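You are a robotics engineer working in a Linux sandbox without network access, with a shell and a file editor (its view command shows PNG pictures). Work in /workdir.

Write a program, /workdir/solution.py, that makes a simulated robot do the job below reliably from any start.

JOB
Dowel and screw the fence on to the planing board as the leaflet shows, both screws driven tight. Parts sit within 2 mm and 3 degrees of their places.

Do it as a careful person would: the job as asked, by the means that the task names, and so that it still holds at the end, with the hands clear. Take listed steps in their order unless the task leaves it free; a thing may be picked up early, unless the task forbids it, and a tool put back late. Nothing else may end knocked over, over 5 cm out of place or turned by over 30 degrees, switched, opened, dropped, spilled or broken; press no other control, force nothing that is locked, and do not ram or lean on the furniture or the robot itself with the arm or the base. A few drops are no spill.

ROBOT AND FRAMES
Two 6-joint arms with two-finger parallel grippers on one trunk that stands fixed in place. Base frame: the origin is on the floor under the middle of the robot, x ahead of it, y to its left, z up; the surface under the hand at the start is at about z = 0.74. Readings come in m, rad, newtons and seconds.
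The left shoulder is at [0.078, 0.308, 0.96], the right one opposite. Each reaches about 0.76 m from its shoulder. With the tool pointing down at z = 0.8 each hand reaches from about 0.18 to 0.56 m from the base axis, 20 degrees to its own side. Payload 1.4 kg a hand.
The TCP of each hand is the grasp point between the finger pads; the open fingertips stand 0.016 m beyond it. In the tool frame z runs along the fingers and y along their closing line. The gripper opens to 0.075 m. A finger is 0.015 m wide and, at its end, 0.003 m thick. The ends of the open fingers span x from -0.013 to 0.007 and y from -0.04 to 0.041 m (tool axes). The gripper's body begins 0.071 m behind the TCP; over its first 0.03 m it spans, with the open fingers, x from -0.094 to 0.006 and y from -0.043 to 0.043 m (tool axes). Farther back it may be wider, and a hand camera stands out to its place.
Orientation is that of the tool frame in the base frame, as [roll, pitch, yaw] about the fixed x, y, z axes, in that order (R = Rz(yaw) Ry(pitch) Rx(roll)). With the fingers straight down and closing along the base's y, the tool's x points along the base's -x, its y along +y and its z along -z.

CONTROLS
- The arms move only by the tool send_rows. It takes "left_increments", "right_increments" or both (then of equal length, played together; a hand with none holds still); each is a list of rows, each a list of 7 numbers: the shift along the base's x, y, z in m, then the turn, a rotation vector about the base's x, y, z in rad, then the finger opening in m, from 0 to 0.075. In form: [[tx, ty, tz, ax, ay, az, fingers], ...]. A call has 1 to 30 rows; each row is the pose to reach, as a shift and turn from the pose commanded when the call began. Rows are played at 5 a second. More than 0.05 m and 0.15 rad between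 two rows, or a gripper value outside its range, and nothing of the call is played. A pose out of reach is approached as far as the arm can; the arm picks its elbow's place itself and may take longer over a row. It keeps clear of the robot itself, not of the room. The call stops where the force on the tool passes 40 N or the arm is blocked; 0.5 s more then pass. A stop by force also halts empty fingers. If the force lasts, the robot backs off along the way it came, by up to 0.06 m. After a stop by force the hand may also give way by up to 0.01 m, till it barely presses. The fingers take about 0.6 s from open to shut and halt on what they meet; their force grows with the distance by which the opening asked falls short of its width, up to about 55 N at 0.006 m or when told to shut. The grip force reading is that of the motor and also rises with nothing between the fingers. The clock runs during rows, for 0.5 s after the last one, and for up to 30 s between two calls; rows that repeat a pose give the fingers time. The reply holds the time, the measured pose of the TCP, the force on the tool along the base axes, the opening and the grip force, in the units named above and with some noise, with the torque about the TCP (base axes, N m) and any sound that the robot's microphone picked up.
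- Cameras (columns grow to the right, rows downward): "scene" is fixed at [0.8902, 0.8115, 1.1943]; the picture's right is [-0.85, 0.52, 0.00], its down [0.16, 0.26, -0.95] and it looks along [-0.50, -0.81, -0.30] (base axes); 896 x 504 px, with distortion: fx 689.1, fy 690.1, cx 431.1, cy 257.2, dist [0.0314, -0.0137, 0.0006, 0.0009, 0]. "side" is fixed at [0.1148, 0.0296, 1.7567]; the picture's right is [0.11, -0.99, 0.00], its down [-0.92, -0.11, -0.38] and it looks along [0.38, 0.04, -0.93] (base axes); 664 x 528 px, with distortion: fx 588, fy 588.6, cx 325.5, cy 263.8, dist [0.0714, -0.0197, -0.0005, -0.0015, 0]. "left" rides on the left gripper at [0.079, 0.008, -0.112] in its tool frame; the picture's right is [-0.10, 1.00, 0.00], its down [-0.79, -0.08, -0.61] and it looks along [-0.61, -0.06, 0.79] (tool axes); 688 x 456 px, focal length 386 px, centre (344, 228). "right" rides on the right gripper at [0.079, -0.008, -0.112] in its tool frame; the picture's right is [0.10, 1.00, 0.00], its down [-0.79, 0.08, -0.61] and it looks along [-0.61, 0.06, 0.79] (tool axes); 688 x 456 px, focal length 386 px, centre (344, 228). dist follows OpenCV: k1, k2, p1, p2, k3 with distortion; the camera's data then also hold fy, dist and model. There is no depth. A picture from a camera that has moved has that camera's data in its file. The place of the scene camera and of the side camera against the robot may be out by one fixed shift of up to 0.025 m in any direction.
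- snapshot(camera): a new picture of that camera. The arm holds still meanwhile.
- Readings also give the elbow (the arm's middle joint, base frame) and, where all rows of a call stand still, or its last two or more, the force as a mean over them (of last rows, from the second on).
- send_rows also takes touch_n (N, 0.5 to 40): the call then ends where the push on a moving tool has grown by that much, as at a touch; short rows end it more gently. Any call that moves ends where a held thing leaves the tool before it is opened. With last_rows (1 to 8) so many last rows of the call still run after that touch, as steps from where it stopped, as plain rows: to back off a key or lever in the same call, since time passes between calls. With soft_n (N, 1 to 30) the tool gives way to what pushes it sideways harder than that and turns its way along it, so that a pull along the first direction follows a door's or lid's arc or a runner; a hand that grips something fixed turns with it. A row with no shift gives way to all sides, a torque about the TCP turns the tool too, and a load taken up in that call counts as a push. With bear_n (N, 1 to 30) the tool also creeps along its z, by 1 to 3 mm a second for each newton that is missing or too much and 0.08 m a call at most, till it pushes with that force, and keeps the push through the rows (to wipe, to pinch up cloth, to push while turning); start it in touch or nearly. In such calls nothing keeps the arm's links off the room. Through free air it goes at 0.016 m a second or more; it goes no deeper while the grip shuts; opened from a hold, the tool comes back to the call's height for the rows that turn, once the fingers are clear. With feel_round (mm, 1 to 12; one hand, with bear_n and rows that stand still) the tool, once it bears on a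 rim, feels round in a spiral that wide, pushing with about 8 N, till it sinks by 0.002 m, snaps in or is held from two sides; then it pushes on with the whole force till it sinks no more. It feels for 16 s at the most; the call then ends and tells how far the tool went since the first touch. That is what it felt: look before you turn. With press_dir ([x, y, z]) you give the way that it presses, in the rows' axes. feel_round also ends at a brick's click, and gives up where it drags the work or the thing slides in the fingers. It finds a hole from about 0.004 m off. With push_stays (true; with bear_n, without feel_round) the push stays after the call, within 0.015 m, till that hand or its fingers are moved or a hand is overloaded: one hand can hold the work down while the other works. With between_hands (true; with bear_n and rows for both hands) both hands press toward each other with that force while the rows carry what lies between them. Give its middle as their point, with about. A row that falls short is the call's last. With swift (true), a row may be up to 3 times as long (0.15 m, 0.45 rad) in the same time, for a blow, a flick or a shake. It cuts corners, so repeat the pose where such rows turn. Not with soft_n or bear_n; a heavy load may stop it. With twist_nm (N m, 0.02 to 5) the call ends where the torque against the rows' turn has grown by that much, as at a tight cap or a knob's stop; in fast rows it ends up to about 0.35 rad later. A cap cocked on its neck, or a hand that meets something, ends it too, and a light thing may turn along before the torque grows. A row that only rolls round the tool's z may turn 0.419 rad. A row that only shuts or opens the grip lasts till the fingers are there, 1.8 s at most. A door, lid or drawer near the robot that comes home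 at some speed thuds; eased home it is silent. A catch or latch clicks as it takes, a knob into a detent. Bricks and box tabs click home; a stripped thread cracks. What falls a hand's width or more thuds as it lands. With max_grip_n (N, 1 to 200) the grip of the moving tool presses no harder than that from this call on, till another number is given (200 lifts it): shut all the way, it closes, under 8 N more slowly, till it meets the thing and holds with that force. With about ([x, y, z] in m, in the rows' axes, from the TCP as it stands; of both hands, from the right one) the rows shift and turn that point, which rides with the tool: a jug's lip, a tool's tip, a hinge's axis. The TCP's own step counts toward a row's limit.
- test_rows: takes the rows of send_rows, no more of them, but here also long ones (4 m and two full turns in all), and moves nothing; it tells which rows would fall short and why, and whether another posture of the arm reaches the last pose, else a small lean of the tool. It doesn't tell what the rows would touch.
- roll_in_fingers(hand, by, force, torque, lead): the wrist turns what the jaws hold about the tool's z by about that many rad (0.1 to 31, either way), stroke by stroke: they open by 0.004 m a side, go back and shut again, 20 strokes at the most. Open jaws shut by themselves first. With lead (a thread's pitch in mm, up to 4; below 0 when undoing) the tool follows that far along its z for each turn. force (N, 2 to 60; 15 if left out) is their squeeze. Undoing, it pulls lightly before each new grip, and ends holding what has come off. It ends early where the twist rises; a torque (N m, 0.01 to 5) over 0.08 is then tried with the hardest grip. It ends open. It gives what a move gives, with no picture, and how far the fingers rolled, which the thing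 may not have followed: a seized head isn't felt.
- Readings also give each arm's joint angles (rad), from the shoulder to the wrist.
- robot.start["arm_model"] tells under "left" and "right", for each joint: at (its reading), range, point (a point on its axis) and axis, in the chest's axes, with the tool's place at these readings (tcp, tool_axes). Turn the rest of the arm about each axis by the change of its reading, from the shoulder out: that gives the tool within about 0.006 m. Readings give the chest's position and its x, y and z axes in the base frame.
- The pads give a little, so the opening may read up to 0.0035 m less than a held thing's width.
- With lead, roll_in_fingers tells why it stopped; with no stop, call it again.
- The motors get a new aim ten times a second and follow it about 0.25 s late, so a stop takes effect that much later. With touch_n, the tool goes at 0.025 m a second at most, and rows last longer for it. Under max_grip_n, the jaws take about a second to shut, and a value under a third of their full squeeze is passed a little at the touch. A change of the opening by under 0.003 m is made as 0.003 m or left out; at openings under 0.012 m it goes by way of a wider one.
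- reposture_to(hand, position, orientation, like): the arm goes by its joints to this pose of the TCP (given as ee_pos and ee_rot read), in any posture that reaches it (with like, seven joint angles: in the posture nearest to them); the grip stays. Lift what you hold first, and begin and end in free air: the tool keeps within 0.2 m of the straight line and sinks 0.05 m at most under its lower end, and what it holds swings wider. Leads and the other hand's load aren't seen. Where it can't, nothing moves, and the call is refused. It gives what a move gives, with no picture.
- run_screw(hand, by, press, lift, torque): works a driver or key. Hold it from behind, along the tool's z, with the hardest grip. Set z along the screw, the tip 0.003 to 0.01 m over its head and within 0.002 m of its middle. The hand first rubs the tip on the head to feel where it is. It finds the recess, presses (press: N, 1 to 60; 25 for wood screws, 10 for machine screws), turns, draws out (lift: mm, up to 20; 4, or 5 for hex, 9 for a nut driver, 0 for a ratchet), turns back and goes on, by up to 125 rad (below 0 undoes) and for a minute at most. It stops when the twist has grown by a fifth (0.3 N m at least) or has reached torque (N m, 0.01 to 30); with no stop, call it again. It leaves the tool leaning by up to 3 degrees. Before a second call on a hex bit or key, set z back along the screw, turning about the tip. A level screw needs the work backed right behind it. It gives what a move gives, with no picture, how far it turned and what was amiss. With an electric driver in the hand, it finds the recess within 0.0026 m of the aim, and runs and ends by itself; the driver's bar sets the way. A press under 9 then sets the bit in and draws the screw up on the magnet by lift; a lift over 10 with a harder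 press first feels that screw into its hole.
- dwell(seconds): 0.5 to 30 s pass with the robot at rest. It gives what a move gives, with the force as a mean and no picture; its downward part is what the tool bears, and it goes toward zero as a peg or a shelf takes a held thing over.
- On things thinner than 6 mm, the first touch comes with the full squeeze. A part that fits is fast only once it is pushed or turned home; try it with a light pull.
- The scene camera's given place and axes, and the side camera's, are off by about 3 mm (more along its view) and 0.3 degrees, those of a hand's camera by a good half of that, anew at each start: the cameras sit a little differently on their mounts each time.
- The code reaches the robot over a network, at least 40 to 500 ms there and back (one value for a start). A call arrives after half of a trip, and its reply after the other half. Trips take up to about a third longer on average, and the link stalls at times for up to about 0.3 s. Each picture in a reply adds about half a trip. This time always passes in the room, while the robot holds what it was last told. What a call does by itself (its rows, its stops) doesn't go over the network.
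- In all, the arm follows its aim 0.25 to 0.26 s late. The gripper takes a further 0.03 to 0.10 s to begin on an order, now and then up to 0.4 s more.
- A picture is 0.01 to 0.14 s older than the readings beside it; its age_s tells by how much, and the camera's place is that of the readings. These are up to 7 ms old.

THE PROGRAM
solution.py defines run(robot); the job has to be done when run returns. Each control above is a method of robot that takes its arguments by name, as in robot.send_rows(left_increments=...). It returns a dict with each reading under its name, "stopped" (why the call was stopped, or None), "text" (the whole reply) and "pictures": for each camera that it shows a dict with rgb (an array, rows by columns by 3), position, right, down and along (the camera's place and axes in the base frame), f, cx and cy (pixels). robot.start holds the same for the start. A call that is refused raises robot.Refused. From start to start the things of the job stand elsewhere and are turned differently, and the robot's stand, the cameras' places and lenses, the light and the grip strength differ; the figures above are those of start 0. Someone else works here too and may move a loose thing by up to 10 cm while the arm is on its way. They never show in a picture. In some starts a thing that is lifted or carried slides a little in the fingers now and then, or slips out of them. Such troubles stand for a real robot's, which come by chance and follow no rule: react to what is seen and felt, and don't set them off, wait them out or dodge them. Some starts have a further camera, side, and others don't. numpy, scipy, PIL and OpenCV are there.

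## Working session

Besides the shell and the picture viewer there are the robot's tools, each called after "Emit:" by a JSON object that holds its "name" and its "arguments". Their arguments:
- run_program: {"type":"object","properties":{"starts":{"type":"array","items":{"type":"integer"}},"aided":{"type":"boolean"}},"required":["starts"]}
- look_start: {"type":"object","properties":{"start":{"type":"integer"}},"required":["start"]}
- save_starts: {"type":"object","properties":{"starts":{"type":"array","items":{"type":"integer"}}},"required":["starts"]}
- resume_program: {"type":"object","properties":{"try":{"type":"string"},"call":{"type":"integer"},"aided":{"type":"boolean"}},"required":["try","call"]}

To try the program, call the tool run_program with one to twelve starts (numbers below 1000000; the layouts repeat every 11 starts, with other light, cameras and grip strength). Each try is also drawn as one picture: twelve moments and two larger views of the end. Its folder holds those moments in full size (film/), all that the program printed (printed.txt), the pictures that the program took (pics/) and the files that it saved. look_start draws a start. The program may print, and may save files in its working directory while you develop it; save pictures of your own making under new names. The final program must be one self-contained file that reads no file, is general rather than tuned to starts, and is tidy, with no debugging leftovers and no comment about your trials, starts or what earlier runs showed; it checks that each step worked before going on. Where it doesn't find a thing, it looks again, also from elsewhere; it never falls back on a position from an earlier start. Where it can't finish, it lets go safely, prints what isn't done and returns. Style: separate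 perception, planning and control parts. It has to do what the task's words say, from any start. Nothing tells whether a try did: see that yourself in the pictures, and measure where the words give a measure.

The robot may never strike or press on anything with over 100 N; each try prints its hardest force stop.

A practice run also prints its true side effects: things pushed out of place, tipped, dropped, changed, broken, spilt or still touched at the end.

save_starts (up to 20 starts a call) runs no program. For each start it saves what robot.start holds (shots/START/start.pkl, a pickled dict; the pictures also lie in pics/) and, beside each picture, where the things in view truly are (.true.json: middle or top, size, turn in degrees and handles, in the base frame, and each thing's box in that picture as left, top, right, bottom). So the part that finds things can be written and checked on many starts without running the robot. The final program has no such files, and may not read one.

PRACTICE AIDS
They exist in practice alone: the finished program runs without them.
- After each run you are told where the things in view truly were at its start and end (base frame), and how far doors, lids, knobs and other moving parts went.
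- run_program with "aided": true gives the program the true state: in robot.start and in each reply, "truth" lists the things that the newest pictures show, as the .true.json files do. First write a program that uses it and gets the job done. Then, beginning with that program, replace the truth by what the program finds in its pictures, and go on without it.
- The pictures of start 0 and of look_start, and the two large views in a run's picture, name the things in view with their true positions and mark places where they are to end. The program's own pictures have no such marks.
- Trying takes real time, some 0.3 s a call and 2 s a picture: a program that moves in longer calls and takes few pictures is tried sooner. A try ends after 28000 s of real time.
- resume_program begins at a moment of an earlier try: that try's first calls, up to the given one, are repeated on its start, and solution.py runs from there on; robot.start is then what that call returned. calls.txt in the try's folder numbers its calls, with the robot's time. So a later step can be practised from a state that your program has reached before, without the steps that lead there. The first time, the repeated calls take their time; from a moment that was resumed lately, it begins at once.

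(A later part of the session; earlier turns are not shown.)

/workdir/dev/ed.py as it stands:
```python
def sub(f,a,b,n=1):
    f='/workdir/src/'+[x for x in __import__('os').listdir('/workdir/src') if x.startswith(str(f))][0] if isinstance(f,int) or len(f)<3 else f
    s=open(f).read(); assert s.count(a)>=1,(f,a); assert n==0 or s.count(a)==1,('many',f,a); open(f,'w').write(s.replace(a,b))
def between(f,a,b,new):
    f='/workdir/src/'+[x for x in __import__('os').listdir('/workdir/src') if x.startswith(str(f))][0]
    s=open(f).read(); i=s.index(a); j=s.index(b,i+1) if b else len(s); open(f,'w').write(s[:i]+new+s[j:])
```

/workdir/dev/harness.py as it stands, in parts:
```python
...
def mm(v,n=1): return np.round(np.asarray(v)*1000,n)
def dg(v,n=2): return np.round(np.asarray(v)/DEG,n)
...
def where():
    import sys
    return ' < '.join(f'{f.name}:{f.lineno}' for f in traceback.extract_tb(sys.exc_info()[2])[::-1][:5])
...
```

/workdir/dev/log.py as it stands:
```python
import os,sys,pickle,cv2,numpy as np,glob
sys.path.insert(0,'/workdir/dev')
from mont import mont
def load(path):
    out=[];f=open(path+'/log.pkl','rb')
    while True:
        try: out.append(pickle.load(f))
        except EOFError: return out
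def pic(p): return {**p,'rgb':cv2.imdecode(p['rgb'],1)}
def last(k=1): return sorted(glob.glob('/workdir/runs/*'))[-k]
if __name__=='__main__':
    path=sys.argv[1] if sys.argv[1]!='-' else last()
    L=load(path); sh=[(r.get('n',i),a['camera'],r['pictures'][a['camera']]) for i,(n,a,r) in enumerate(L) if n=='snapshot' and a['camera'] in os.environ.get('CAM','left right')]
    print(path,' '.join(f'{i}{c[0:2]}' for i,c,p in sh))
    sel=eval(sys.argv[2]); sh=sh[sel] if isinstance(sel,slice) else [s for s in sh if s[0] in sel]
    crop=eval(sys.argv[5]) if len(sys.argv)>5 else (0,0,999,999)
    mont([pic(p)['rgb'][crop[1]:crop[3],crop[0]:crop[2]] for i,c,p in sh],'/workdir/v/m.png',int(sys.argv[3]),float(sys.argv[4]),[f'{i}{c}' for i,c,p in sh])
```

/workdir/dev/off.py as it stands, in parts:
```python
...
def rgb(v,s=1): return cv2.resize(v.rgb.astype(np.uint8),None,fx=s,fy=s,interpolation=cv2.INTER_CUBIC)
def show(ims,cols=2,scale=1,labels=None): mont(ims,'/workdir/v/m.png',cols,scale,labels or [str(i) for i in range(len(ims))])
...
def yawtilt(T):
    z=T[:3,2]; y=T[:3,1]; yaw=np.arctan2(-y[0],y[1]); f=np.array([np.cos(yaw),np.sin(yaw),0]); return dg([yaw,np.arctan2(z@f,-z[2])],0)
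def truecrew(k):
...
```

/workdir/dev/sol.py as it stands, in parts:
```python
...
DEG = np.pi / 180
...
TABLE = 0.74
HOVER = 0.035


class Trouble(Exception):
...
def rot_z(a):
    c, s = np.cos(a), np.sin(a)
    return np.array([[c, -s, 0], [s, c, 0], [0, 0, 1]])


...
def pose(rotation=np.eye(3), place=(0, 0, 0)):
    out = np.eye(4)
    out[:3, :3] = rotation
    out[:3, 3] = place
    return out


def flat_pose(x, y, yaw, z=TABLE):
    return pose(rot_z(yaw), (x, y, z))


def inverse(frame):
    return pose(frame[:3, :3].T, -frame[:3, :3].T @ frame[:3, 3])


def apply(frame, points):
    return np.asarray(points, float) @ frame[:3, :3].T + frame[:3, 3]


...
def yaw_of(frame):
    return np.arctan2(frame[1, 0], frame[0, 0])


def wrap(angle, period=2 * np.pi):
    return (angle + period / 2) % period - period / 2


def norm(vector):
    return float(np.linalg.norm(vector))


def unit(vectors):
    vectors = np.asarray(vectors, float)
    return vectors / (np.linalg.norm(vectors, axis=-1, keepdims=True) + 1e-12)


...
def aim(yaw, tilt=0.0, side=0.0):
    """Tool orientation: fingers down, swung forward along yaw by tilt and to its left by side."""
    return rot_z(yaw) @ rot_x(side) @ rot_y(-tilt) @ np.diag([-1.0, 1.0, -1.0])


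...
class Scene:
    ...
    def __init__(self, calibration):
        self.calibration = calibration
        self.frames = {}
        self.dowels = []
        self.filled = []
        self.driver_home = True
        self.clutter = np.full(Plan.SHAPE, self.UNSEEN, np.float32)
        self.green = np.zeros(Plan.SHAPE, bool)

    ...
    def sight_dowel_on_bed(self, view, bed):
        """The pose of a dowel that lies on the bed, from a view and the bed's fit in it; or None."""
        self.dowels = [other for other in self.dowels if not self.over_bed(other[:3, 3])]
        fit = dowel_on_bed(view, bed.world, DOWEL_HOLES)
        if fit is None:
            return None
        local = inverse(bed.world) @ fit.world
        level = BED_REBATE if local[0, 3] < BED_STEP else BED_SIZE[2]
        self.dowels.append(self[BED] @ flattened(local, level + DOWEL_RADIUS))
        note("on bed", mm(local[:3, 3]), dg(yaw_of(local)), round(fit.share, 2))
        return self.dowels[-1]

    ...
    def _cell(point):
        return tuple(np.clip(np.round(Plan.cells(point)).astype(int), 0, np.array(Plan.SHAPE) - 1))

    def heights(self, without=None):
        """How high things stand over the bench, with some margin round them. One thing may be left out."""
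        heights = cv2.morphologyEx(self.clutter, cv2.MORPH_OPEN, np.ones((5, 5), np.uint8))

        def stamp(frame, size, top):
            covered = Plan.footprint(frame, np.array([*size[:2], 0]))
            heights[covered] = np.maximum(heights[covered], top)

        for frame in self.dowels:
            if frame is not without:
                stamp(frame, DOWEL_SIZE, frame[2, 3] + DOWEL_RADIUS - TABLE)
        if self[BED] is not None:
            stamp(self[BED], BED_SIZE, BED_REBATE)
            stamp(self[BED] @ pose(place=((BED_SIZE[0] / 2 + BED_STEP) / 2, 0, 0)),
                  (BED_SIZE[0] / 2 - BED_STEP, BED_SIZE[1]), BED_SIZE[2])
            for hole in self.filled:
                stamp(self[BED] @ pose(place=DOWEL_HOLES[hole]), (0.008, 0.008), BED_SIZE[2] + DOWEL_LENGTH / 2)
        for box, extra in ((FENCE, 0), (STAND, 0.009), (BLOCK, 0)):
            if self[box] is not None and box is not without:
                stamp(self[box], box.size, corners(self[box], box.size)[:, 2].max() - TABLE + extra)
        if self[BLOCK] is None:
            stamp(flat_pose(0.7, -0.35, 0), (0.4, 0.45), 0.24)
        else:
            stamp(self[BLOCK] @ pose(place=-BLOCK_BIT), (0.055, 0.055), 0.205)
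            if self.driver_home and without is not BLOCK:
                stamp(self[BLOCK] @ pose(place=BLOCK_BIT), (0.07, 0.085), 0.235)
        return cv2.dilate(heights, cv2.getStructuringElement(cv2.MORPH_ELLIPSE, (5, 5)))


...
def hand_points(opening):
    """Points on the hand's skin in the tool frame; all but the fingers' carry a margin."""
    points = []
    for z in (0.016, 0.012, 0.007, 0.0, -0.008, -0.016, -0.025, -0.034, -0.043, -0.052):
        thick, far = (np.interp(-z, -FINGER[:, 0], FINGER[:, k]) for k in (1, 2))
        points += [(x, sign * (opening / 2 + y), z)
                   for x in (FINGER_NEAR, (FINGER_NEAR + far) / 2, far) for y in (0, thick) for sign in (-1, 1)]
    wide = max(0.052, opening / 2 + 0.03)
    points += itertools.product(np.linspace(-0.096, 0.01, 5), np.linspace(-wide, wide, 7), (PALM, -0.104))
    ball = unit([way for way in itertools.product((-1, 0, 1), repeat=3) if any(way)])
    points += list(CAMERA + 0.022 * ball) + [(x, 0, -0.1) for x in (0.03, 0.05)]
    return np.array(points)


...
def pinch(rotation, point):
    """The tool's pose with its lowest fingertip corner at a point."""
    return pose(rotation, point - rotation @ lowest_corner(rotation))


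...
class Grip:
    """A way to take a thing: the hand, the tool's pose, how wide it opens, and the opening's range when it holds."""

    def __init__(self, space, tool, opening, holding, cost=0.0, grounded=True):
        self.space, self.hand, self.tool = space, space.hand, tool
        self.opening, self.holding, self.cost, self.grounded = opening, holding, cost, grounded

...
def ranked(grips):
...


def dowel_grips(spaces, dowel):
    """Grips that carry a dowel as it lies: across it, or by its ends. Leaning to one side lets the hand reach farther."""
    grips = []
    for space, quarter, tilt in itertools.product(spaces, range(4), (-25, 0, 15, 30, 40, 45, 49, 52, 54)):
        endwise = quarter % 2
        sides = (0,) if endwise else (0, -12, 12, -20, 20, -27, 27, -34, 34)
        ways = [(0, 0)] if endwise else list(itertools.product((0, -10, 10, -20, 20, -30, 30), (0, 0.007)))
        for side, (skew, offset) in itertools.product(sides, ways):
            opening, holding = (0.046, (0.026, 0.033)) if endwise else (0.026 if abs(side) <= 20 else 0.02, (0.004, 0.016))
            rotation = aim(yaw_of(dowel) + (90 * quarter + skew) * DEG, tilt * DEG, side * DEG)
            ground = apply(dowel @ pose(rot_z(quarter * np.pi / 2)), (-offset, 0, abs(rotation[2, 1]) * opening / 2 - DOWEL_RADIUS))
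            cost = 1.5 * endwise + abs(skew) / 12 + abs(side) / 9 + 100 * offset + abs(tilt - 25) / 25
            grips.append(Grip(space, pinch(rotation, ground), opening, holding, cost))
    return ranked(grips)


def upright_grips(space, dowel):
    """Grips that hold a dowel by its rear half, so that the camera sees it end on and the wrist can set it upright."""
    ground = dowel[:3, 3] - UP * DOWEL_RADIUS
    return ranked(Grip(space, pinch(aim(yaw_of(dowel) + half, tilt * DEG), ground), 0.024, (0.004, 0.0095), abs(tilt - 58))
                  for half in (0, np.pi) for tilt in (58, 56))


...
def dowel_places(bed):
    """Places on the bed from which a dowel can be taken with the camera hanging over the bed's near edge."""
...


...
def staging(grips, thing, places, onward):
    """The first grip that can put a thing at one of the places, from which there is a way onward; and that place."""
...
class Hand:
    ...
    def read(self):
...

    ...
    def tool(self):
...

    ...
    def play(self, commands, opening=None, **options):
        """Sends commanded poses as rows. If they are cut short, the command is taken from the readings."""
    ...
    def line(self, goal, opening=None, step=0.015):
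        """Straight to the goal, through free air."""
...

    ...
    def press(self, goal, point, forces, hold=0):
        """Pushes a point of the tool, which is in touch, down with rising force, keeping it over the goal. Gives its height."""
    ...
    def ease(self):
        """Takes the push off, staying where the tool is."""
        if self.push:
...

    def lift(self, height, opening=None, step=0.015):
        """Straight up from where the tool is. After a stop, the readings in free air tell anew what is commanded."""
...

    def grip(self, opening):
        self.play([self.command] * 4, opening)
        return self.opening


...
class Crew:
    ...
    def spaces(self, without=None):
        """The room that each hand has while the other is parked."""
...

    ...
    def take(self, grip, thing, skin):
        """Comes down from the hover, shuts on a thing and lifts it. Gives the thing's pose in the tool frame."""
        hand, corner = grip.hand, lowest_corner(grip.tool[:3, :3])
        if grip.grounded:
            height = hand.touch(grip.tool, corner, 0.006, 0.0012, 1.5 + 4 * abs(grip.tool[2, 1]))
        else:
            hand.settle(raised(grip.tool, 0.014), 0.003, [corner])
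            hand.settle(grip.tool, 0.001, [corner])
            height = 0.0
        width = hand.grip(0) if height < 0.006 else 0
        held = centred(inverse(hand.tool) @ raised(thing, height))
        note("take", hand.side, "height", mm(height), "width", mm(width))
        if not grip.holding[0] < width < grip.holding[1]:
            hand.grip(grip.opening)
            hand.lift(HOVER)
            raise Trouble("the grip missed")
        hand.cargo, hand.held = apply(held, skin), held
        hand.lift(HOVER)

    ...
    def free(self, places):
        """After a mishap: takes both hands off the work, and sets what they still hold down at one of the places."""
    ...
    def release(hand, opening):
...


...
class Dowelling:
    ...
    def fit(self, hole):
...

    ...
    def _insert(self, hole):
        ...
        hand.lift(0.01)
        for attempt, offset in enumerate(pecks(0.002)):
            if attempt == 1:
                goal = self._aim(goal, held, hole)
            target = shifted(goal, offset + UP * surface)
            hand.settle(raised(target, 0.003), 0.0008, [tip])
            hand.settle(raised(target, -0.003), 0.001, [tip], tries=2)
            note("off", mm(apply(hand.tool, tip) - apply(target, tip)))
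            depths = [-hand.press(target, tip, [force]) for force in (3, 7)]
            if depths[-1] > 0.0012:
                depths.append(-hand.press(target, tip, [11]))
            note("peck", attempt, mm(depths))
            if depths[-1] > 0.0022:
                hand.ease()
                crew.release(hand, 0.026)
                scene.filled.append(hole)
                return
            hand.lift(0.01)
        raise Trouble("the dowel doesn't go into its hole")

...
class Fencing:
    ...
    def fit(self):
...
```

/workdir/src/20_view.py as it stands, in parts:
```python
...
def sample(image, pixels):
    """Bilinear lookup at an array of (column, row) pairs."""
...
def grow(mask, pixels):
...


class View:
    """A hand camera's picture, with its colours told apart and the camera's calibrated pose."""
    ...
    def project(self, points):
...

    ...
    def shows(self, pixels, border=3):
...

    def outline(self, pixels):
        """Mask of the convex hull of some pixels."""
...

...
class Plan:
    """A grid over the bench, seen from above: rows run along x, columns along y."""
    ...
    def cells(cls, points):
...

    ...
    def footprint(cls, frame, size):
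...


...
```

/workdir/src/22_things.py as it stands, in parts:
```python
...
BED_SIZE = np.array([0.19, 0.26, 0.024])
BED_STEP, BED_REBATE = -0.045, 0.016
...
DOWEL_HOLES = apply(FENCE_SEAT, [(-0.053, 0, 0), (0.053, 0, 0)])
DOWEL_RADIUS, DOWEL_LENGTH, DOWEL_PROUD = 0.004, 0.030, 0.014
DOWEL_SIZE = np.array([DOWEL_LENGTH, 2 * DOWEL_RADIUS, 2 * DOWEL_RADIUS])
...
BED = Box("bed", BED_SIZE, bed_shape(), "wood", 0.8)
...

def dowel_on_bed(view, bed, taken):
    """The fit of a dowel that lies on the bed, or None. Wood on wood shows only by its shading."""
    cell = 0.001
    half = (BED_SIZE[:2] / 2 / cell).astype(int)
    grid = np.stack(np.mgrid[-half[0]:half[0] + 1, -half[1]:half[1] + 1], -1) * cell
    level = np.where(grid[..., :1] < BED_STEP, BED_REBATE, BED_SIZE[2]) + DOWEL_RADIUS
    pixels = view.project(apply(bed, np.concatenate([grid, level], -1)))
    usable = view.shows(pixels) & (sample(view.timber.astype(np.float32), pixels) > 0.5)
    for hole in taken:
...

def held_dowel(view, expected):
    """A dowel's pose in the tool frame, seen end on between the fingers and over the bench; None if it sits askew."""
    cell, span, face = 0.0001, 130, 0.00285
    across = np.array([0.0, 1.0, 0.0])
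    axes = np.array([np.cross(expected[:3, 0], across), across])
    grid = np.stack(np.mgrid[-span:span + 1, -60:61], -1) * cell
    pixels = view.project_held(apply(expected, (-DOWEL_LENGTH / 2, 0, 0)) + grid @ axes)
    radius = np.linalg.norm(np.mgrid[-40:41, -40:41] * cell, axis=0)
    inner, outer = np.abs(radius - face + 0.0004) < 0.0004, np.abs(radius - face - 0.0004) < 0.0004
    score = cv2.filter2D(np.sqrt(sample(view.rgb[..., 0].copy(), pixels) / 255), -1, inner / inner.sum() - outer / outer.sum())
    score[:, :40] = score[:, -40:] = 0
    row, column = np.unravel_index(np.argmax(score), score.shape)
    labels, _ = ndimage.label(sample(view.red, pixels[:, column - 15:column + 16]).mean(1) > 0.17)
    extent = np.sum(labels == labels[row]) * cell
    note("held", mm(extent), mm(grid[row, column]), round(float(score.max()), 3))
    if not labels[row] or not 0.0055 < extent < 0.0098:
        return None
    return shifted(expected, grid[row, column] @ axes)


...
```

View /workdir/v/m.png

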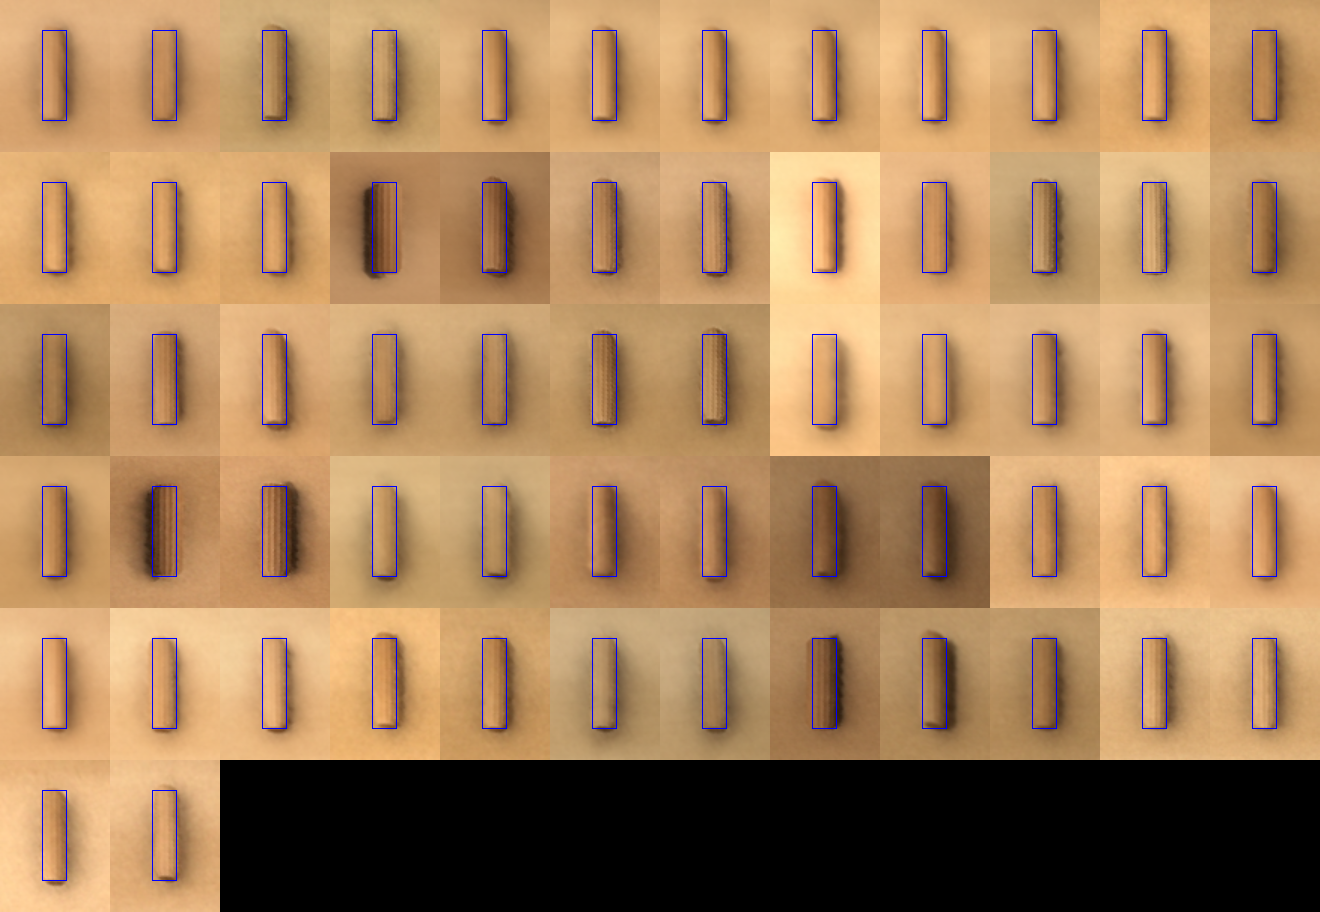

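```bash
cd /workdir; cat > dev/t27.py <<'E'
exec(open('/workdir/dev/off.py').read())
D=[]
for run,n,d,bed,true in pickle.load(open('/tmp/onbed2.pkl','rb')):
    v=View.__new__(View); v.__dict__=d; v.rgb=v.rgb.astype(np.float32); D.append((run,n,v,bed,true))
r=DOWEL_RADIUS
def basis(g,w):
    """g: points on the axis' level, in the dowel frame; w: way to the eye"""
    x,y=g[...,0],g[...,1]; a=w[1]**2+w[2]**2; disc=(y*w[1])**2-a*(y*y-r*r); root=np.sqrt(np.maximum(disc,0))
    t1,t2=(-y*w[1]-root)/a,(-y*w[1]+root)/a
    e=(np.array([-1,1])[:,None,None]*np.copysign(.0145,w[0])-x)/w[0]
    hit=np.minimum(t2,e[1])>np.maximum(t1,e[0]); side=hit&(t2<e[1])
    nz,ny=side*t2*w[2]/r,side*(y+t2*w[1])/r
    gx,gy=x-r*w[0]/w[2],y-r*w[1]/w[2]; d=np.hypot(np.maximum(np.abs(gx)-.011,0),gy)
    return hit*1.,nz,ny,(hit&~side)*1.,~hit*r*r/(r*r+d*d)
if __name__=='__main__':
  C=[]
  for run,n,v,bed,true in D:
    if true is None: continue
    g=np.stack(np.mgrid[-50:51,-30:31],-1)*.0005; w=unit(apply(inverse(true),v.camera[:3,3]))
    im=np.log(sample(v.rgb,v.project(apply(true,np.dstack([g,0*g[...,0]]))))+6)
    B=[cv2.GaussianBlur(b,(0,0),1) for b in basis(g,w)]+[1+0*g[...,0],g[...,0],g[...,1]]
    A=np.stack(B,-1).reshape(-1,len(B)); c=np.linalg.lstsq(A,im.reshape(-1,3),rcond=None)[0]; C.append(c[:5])
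  C=np.array(C); print(np.median(C,0)); print(C.std(0))
E
python3 dev/t27.py
```

```text
[[-0.4666 -0.568  -0.6593]
 [ 0.3454  0.3772  0.3997]
 [-0.0266 -0.0281 -0.0261]
 [ 0.1158  0.1268  0.1261]
 [-0.8754 -0.9686 -1.0556]]
[[0.1347 0.1509 0.1773]
 [0.1306 0.149  0.1871]
 [0.1386 0.1739 0.2185]
 [0.1652 0.1898 0.2299]
 [0.1839 0.1946 0.2032]]
```

```bash
cd /workdir; cat > /tmp/e.py <<'E'
exec(open('/workdir/dev/ed.py').read())
between(22,'def dowel_on_bed','def held_dowel','''def dowel_shading(grid, toward):
    """How a dowel and its contact shadow darken the points of a grid on the level of its axis, seen from that way."""
    x, y = np.moveaxis(grid, -1, 0) / DOWEL_RADIUS
    level = toward[1] ** 2 + toward[2] ** 2
    half_chord = np.sqrt(np.maximum(level - (y * toward[2]) ** 2, 0))
    enters, leaves = ((sign * half_chord - y * toward[1]) / level for sign in (-1, 1))
    rear, front = ((np.copysign(3.6, toward[0]) * sign - x) / (toward[0] or 1e-9) for sign in (-1, 1))
    from_contact = np.hypot(np.maximum(np.abs(x - toward[0] / toward[2]) - 2.75, 0), y - toward[1] / toward[2])
    body = np.where(leaves < front, 0.38 * leaves * toward[2] - 0.57, -0.44)
    return np.where(np.minimum(leaves, front) > np.maximum(enters, rear), body, -0.97 / (1 + from_contact ** 2))


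def match_dowel(view, frame):
    """The pose near a given one at which a dowel's shading matches the picture best, and how well it does."""
    def detail(image):
        image = image.astype(np.float32)
        return cv2.GaussianBlur(image, (0, 0), 1) - cv2.GaussianBlur(image, (0, 0), 7)

    cell, margin, matches = 0.0005, 20, []
    grid = np.stack(np.mgrid[-70:71, -46:47], -1) * cell
    for turn in np.arange(-20, 21, 2) * DEG:
        turned = frame @ pose(rot_z(turn))
        seen = np.log(sample(view.rgb, view.project(apply(turned, np.pad(grid, ((0, 0), (0, 0), (0, 1))))))[..., 1] + 6)
        shading = detail(dowel_shading(grid, unit(apply(inverse(turned), view.camera[:3, 3]))))
        scores = cv2.matchTemplate(detail(seen), shading[margin:-margin, margin:-margin], cv2.TM_CCOEFF_NORMED)
        shift = cell * (np.array(np.unravel_index(np.argmax(scores), scores.shape)) - margin)
        matches.append((scores.max(), turned @ pose(place=(*shift, 0))))
    return max(matches, key=lambda match: match[0])


def dowel_on_bed(view, bed):
    """The pose of a dowel that lies on the bed, or None. Wood on wood shows only by its shading."""
    cell = 0.001
    half = (BED_SIZE[:2] / 2 / cell).astype(int)
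    grid = np.stack(np.mgrid[-half[0]:half[0] + 1, -half[1]:half[1] + 1], -1) * cell
    level = np.where(grid[..., :1] < BED_STEP, BED_REBATE, BED_SIZE[2]) + DOWEL_RADIUS
    pixels = view.project(apply(bed, np.concatenate([grid, level], -1)))
    usable = view.shows(pixels) & (sample(view.timber.astype(np.float32), pixels) > 0.5)
    usable &= np.linalg.norm(grid[:, :, None] - DOWEL_HOLES[:, :2], axis=-1).min(-1) > 0.014
    flat = np.log(sample(view.rgb, pixels)[..., 1] + 6)
    flat[~usable] = np.median(flat[usable]) if usable.any() else 0
    odd = np.clip(ndimage.median_filter(flat, (1, 81)) - flat, 0, 0.3) * usable  # The grain and the step run along y.
    near = np.stack(np.mgrid[-26:27, -26:27], -1) * cell
    yaws, scores = np.arange(0, 180, 10) * DEG, []
    for yaw in yaws:
        along, across = np.abs(near @ rot_z(yaw)[:2, :2]).transpose(2, 0, 1)
        inner = (along < 0.015) & (across < 0.004)
        ends, sides = (along > 0.018) & (along < 0.026) & (across < 0.004), (along < 0.015) & (np.abs(across - 0.012) < 0.003)
        scores.append(cv2.filter2D(odd, -1, inner / inner.sum() - 0.7 * ends / ends.sum() - 0.7 * sides / sides.sum()))
    best, turn = np.max(scores, 0), np.argmax(scores, 0)
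    peaks = np.argwhere((best == ndimage.maximum_filter(best, 15)) & (best > 0.04))
    matches = [match_dowel(view, bed @ flat_pose(*grid[peak], yaws[turn[peak]], level[peak][0]))
               for peak in sorted(map(tuple, peaks), key=lambda peak: -best[peak])[:3]]
    score, frame = max(matches, key=lambda match: match[0], default=(0, None))
    note("match", round(score, 2), [round(float(m[0]), 2) for m in matches], round(best.max(), 2))
    return frame if score > 0.55 else None


''')
sub(24,'''        fit = dowel_on_bed(view, bed.world, DOWEL_HOLES)
        if fit is None:
            return None
        local = inverse(bed.world) @ fit.world
''','''        dowel = dowel_on_bed(view, bed.world)
        if dowel is None:
            return None
        local = inverse(bed.world) @ dowel
''')
sub(24,', dg(yaw_of(local)), round(fit.share, 2))',', dg(yaw_of(local)))')
E
python3 /tmp/e.py; cat > dev/t28.py <<'E'
exec(open('/workdir/dev/off.py').read())
D=[]; last=[None]
def note(*a): last[0]=a
E=[]; t0=time.time()
for run,n,d,bed,true in pickle.load(open('/tmp/onbed2.pkl','rb')):
    v=View.__new__(View); v.__dict__=d; v.rgb=v.rgb.astype(np.float32)
    f=dowel_on_bed(v,bed)
    if true is None or f is None: print(run,n,'true' if true is not None else 'none',f is not None,last[0][1:]); continue
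    if (v.camera[:3,3]-true[:3,3])@true[:3,0]<0: true=true@pose(rot_z(np.pi))
    e=[*mm(apply(inverse(true),f[:3,3])[:2]),dg(wrap(yaw_of(f)-yaw_of(true),np.pi),1),last[0][1],last[0][3],max([s for s in last[0][2] if s<last[0][1]-.05],default=0)]; E.append(e)
    if norm(e[:2])>2 or abs(e[2])>4 or e[3]<.7: print(run,n,np.array(e))
E=np.array(E); print(len(E),E.mean(0),E.std(0),E.min(0),E.max(0),time.time()-t0,sep='\n')
E
python3 dev/t28.py
```

```text
051_start17 24 none False (np.float32(0.4), [0.31, 0.4, 0.22], np.float32(0.1))
051_start21 33 none False (np.float32(0.31), [0.31, 0.09, 0.24], np.float32(0.18))
051_start24 262 none False (np.float32(0.51), [0.41, 0.51, 0.5], np.float32(0.22))
052_start28 21 none False (np.float32(0.52), [0.52, 0.47, 0.48], np.float32(0.06))
052_start28 30 none True (np.float32(0.55), [0.55, 0.41, 0.55], np.float32(0.06))
052_start32 21 none True (np.float32(0.61), [0.61, 0.26, 0.61], np.float32(0.19))
055_start36 187 none False (np.float32(0.55), [0.38, 0.51, 0.55], np.float32(0.08))
055_start36 240 none True (np.float32(0.59), [0.55, 0.5, 0.59], np.float32(0.07))
055_start39 24 none False (np.float32(0.32), [0.17, 0.24, 0.32], np.float32(0.1))
055_start43 21 none True (np.float32(0.61), [0.53, 0.51, 0.61], np.float32(0.18))
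055_start46 33 none False (np.float32(0.22), [0.17, 0.22], np.float32(0.17))
055_start46 205 none False (np.float32(0.55), [0.55, 0.51, 0.45], np.float32(0.17))
055_start46 227 none True (np.float32(0.55), [0.53, 0.55, 0.55], np.float32(0.16))
055_start46 249 none True (np.float32(0.55), [0.53, 0.55, 0.43], np.float32(0.16))
62
[ 0.2355 -0.35    0.5968  0.8526  0.2382  0.5139]
[0.5181 0.671  1.1424 0.0357 0.0171 0.0614]
[-1.   -1.9  -2.    0.76  0.2   0.22]
[1.5  1.1  3.   0.92 0.27 0.64]
16.494378328323364
```

```bash
cd /workdir; cat > /tmp/e.py <<'E'
exec(open('/workdir/dev/ed.py').read())
sub(22,'''        image = image.astype(np.float32)
''','''        image = np.maximum(image, np.median(image) - 0.5).astype(np.float32)
''')
sub(22,'def dowel_on_bed(view, bed):','def dowel_on_bed(view, bed, filled):')
sub(22,'''    usable &= np.linalg.norm(grid[:, :, None] - DOWEL_HOLES[:, :2], axis=-1).min(-1) > 0.014
''','''    for hole, centre in enumerate(DOWEL_HOLES):
        usable &= np.linalg.norm(grid - centre[:2], axis=-1) > (0.014 if hole in filled else 0.006)
''')
sub(22,'score > 0.55','score > 0.68')
sub(24,'dowel_on_bed(view, bed.world)','dowel_on_bed(view, bed.world, self.filled)')
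E
python3 /tmp/e.py; sed -i 's/dowel_on_bed(v,bed)/dowel_on_bed(v,bed,[0] if n>100 else [])/' dev/t28.py; python3 dev/t28.py | cut -c1-100
```

```text
051_start17 24 none False (np.float32(0.27), [0.27, 0.22, 0.16], np.float32(0.1))
051_start21 33 none False (np.float32(0.28), [0.28, 0.11, 0.25], np.float32(0.18))
051_start24 262 none False (np.float32(0.62), [0.62, 0.5, 0.47], np.float32(0.21))
052_start28 21 none False (np.float32(0.51), [0.51, 0.47, 0.47], np.float32(0.06))
052_start28 30 none False (np.float32(0.54), [0.52, 0.41, 0.54], np.float32(0.06))
052_start32 21 none False (np.float32(0.59), [0.47, 0.35, 0.59], np.float32(0.18))
052_start32 49 true False (np.float32(0.66), [0.66, 0.35], np.float32(0.26))
052_start32 147 [-0.4   0.2  -1.    0.68  0.26  0.37]
055_start36 187 none False (np.float32(0.53), [0.4, 0.49, 0.53], np.float32(0.15))
055_start36 240 none False (np.float32(0.55), [0.36, 0.48, 0.55], np.float32(0.15))
055_start39 24 none False (np.float32(0.21), [0.18, 0.13, 0.21], np.float32(0.1))
055_start43 21 none False (np.float32(0.57), [0.38, 0.48, 0.57], np.float32(0.18))
055_start46 33 none False (np.float32(0.22), [0.17, 0.22], np.float32(0.17))
055_start46 205 none False (np.float32(0.49), [0.48, 0.28, 0.49], np.float32(0.17))
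055_start46 227 none False (np.float32(0.47), [0.27, 0.47, 0.45], np.float32(0.18))
055_start46 249 none False (np.float32(0.47), [0.29, 0.47, 0.47], np.float32(0.17))
61
[ 0.2852 -0.4934  0.5082  0.8374  0.2379  0.5116]
[0.5069 0.663  1.0807 0.0512 0.017  0.0451]
[-0.9  -1.9  -2.    0.68  0.2   0.32]
[1.2  1.1  3.   0.92 0.27 0.61]
17.904693841934204
```

```bash
cd /workdir; cat > /tmp/e.py <<'E'
exec(open('/workdir/dev/ed.py').read())
sub(22,'''        image = np.maximum(image, np.median(image) - 0.5).astype(np.float32)
''','''        image = image.astype(np.float32)
''')
sub(22,'def match_dowel(view, frame):','def match_dowel(view, light, frame):')
sub(22,'''shading matches the picture best''','''shading matches the log brightness best''')
sub(22,'''seen = np.log(sample(view.rgb, view.project(apply(turned, np.pad(grid, ((0, 0), (0, 0), (0, 1))))))[..., 1] + 6)''','''seen = sample(light, view.project(apply(turned, np.pad(grid, ((0, 0), (0, 0), (0, 1))))))''')
sub(22,'''    for hole, centre in enumerate(DOWEL_HOLES):
        usable &= np.linalg.norm(grid - centre[:2], axis=-1) > (0.014 if hole in filled else 0.006)
    flat = np.log(sample(view.rgb, pixels)[..., 1] + 6)
''','''    for hole in filled:
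        usable &= np.linalg.norm(grid - DOWEL_HOLES[hole, :2], axis=-1) > 0.014
    rims = view.project(apply(bed, BED.shape.points[BED.shape.rim]))
    holes = grow(np.any([view.outline(rim) for rim in np.split(rims, (12, 24, 30))], 0), 2)
    light = np.log(cv2.inpaint(view.rgb[..., 1].astype(np.uint8), holes.astype(np.uint8), 3, cv2.INPAINT_TELEA) + np.float32(6))
    flat = sample(light, pixels)
''')
sub(22,'match_dowel(view, bed @','match_dowel(view, light, bed @')
E
python3 /tmp/e.py; python3 dev/t28.py | cut -c1-100
```

```text
051_start17 24 none False (np.float32(0.4), [0.32, 0.4, 0.23], np.float32(0.1))
051_start21 33 none False (np.float32(0.31), [0.31, 0.09, 0.3], np.float32(0.19))
051_start24 262 none True (np.float32(0.81), [0.81, 0.51, 0.5], np.float32(0.22))
052_start28 21 none False (np.float32(0.53), [0.53, 0.48, 0.48], np.float32(0.06))
052_start28 30 none False (np.float32(0.55), [0.55, 0.41, 0.55], np.float32(0.06))
052_start32 21 none False (np.float32(0.61), [0.6, 0.26, 0.61], np.float32(0.18))
055_start36 187 none False (np.float32(0.55), [0.44, 0.51, 0.55], np.float32(0.18))
055_start36 240 none False (np.float32(0.59), [0.4, 0.5, 0.59], np.float32(0.19))
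055_start39 24 none False (np.float32(0.24), [0.18, 0.24, 0.17], np.float32(0.1))
055_start43 21 none False (np.float32(0.61), [0.52, 0.51, 0.61], np.float32(0.18))
055_start46 33 none False (np.float32(0.22), [0.17, 0.22], np.float32(0.17))
055_start46 205 none False (np.float32(0.55), [0.33, 0.55, 0.51], np.float32(0.21))
055_start46 227 none False (np.float32(0.56), [0.34, 0.56, 0.53], np.float32(0.2))
055_start46 249 none False (np.float32(0.56), [0.34, 0.54, 0.56], np.float32(0.2))
62
[ 0.2258 -0.35    0.5968  0.8527  0.2385  0.5218]
[0.5171 0.671  1.1424 0.0355 0.0171 0.0446]
[-1.   -1.9  -2.    0.76  0.2   0.37]
[1.5  1.1  3.   0.91 0.27 0.64]
17.09439730644226
```

```bash
cd /workdir; cat > /tmp/e.py <<'E'
exec(open('/workdir/dev/ed.py').read())
between(30,'def dowel_grips','def upright_grips','''def dowel_grips(spaces, dowel):
    """Grips that carry a dowel as it lies: by its ends, or across it. A skewed grip swings it round as the fingers shut.

    They squeeze gently, so that a dowel that is badly caught doesn't shoot away.
    """
    ways = [(turn, 0, 0, 0, 0.046, (0.026, 0.033), 1.5) for turn in (90, -90)]
    for turn, skew, side, offset in itertools.product((0, 180), range(-50, 51, 10), (0, -12, 12, -20, 20, -27, 27), (0, 0.007)):
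        if abs(skew) <= (30 if side or offset else 50):
            cost = abs(skew) / 12 + (side / 12) ** 2 + 100 * offset
            ways.append((turn, skew, side, offset, 0.024 + 0.024 * abs(np.sin(skew * DEG)), (0.004, 0.016), cost))
    grips = []
    for space, tilt, (turn, skew, side, offset, opening, holding, cost) in itertools.product(spaces, (-25, 0, 15, 30, 40, 45, 48, 51, 53), ways):
        rotation = aim(yaw_of(dowel) + (turn + skew) * DEG, tilt * DEG, side * DEG)
        ground = apply(dowel @ pose(rot_z(turn * DEG)), (-offset, 0, abs(rotation[2, 1]) * opening / 2 - DOWEL_RADIUS))
        grips.append(Grip(space, pinch(rotation, ground), opening, holding, cost + abs(tilt - 25) / 25, squeeze=14))
    return ranked(grips)


''')
sub(30,'''cost=0.0, grounded=True):
        self.space, self.hand, self.tool = space, space.hand, tool
''','''cost=0.0, grounded=True, squeeze=HARDEST_GRIP):
        self.space, self.hand, self.tool, self.squeeze = space, space.hand, tool, squeeze
''')
sub(30,'CAMERA + 0.022 * ball','CAMERA + 0.019 * ball')
sub('00','HOVER = 0.035\n','HOVER = 0.035\nHARDEST_GRIP = 200\n')
sub(40,'''    def grip(self, opening):
        self.play([self.command] * 4, opening)
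''','''    def grip(self, opening, squeeze=HARDEST_GRIP):
        self.play([self.command] * (4 if squeeze == HARDEST_GRIP else 8), opening, max_grip_n=squeeze)
''')
sub(45,'1.5 + 4 * abs(grip.tool[2, 1])','1.5 + 10 * abs(grip.tool[2, 1])')
sub(45,'width = hand.grip(0) if','width = hand.grip(0, grip.squeeze) if')
sub(24,'''        heights = cv2.morphologyEx(self.clutter, cv2.MORPH_OPEN, np.ones((5, 5), np.uint8))
''','''        heights = self.clutter.copy()
        for frame in self.dowels:
            heights[Plan.footprint(frame, DOWEL_SIZE + 0.024) & (heights < 0.02)] = 0
        heights = cv2.morphologyEx(heights, cv2.MORPH_OPEN, np.ones((5, 5), np.uint8))
''')
sub(50,'''            depths = [-hand.press(target, tip, [force]) for force in (3, 7)]
            if depths[-1] > 0.0012:
                depths.append(-hand.press(target, tip, [11]))
            note("peck", attempt, mm(depths))
            if depths[-1] > 0.0022:
                hand.ease()
                crew.release(hand, 0.026)
                scene.filled.append(hole)
                return
            hand.lift(0.01)
''','''            depth = 0.0
            for force, least in ((3, -np.inf), (7, -np.inf), (11, 0.0012)):
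                if least < depth < 0.0055:
                    depth = -hand.press(target, tip, [force])
                    note("peck", attempt, force, mm(depth))
                    if depth > 0.0022:
                        scene.filled.add(hole)
            if hole in scene.filled:
                hand.ease()
                crew.release(hand, 0.026)
                return
            hand.lift(0.01)
''')
sub(24,'self.filled = []','self.filled = set()')
E
python3 /tmp/e.py; grep -n "filled" src/*.py; cat > dev/t29.py <<'E'
exec(open('/workdir/dev/off.py').read())
import collections
rng=np.random.default_rng(1); C=collections.Counter()
for k in range(11):
    crew=truecrew(k); S=crew.scene; D0=list(S.dowels); out=[]
    for d0 in D0:
      for j in range(5):
        d=d0 if j==0 else flat_pose(*(d0[:2,3]+rng.normal(0,.01,2)),rng.uniform(-3,3),.744)
        S.dowels=[d]; sp=crew.spaces(d); t=time.time()
        g,p=staging(dowel_grips(sp,d),d,dowel_places(S[BED]),lambda place:any(upright_grips(sp[0],place)))
        if g is None: out.append('NONE'); continue
        side=abs(dg(np.arcsin(g.tool[2,1]),0)); skew=abs(dg(wrap(np.arctan2(-g.tool[0,1],g.tool[1,1])-yaw_of(d),np.pi),0))
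        out.append(f'{g.hand.side[0]}{skew:.0f}/{side:.0f}/{yawtilt(g.tool)[1]:.0f}')
      out.append('|')
    print(k,*out,round(time.time()-t,1))
E
python3 dev/t29.py
```

```text
src/22_things.py:283:def dowel_on_bed(view, bed, filled):
src/22_things.py:291:    for hole in filled:
src/24_scene.py:13:        self.filled = set()
src/24_scene.py:69:        dowel = dowel_on_bed(view, bed.world, self.filled)
src/24_scene.py:159:            for hole in self.filled:
src/50_job.py:37:        if hole not in self.scene.filled:
src/50_job.py:50:        dowel = self._see_on_bed() if len(loose) + len(scene.filled) < len(DOWEL_HOLES) else None
src/50_job.py:131:                        scene.filled.add(hole)
src/50_job.py:132:            if hole in scene.filled:
src/50_job.py:168:                scene.filled.remove(hole)
0 r0/0/40 r0/0/40 r0/0/40 r0/0/40 r0/0/40 | l0/0/40 l0/0/40 l0/0/40 l0/12/31 l0/0/30 | 0.3
1 l20/12/49 NONE r0/0/30 r0/0/30 l10/12/46 | l0/0/30 l0/12/31 l0/0/30 l0/0/30 r0/0/30 | 0.3
2 r0/0/30 r0/0/30 l0/0/30 l0/0/30 l0/0/30 | l0/12/31 l0/12/31 l0/12/31 l0/12/31 l0/0/30 | 0.3
3 r0/12/46 r0/12/46 r20/12/46 r0/12/46 r20/12/54 | l0/0/30 l0/12/31 l0/0/30 l0/12/31 l10/0/30 | 0.3
4 l0/0/30 l0/0/30 l0/0/30 l0/0/30 l0/0/30 | l0/12/46 r20/12/54 r90/0/53 l20/0/53 l0/0/53 | 0.3
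5 r0/0/40 r0/0/48 l0/0/30 l0/0/45 r0/0/30 | l0/12/31 l0/12/41 l0/0/40 l20/12/52 l30/20/-0 | 0.4
6 l0/0/30 l0/0/30 l0/0/30 l0/0/30 l0/0/30 | l0/0/40 l30/0/40 l90/0/30 l0/0/40 l0/0/40 | 0.3
7 l0/0/30 l0/0/30 l0/0/30 l0/0/30 l0/0/30 | r0/12/46 r0/0/40 r90/0/40 r0/0/40 r0/0/40 | 0.3
8 l0/0/30 l0/0/30 l0/0/30 l0/0/30 l0/0/30 | l0/12/54 l20/12/54 r0/20/47 r20/12/54 r0/12/54 | 0.3
9 r90/0/40 r0/12/41 r0/0/45 r0/0/45 r0/0/53 | l0/0/30 l0/0/30 l0/0/30 l0/0/15 l0/0/30 | 0.3
10 r0/0/40 r0/12/31 r0/12/15 r0/0/30 r0/0/30 | r30/12/54 r0/12/54 r0/12/54 r20/12/54 r0/12/54 | 0.3
```

```bash
cd /workdir; sed -i 's|(side / 12) \*\* 2|(side / 10) ** 2|' src/30_plan.py; cat > dev/t30.py <<'E'
exec(open('/workdir/dev/off.py').read())
rng=np.random.default_rng(1); ims=[]; tot=bad=0
for k in range(11):
    crew=truecrew(k); S=crew.scene; D0=list(S.dowels); S.dowels=[]; H=S.heights(); free=~grow(H>0,9)
    im=cv2.cvtColor((np.clip(H/.05,0,1)*200).astype(np.uint8),cv2.COLOR_GRAY2RGB); im=cv2.resize(im,None,fx=2,fy=2,interpolation=0)
    for d0 in D0:
      n=0
      while n<12:
        a=rng.uniform(0,7); p=d0[:2,3]+rng.uniform(.03,.1)*np.array([np.cos(a),np.sin(a)])
        if not free[S._cell(np.r_[p,0])] or min(norm(p-(.06,s*.3)) for s in (1,-1))>.705: continue
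        n+=1; d=flat_pose(*p,rng.uniform(-3,3),.744); S.dowels=[d]; sp=crew.spaces(d)
        g,pl=staging(dowel_grips(sp,d),d,dowel_places(S[BED]),lambda place:any(upright_grips(sp[0],place)))
        tot+=1; bad+=g is None
        c=(255,0,0) if g is None else (255,200,0) if g.cost>5 else (0,255,0)
        e=np.round(2*Plan.cells(apply(d,[(-.015,0,0),(.015,0,0)])))[:,::-1].astype(int); cv2.line(im,tuple(e[0]),tuple(e[1]),c,3)
    ims.append(im[80:560,220:760][::-1,::-1].copy())
print(bad,tot); show(ims,4,.62)
E
time python3 dev/t30.py
```

```text
3 264
real	1m28.578s
user	1m27.968s
sys	0m0.103s
```

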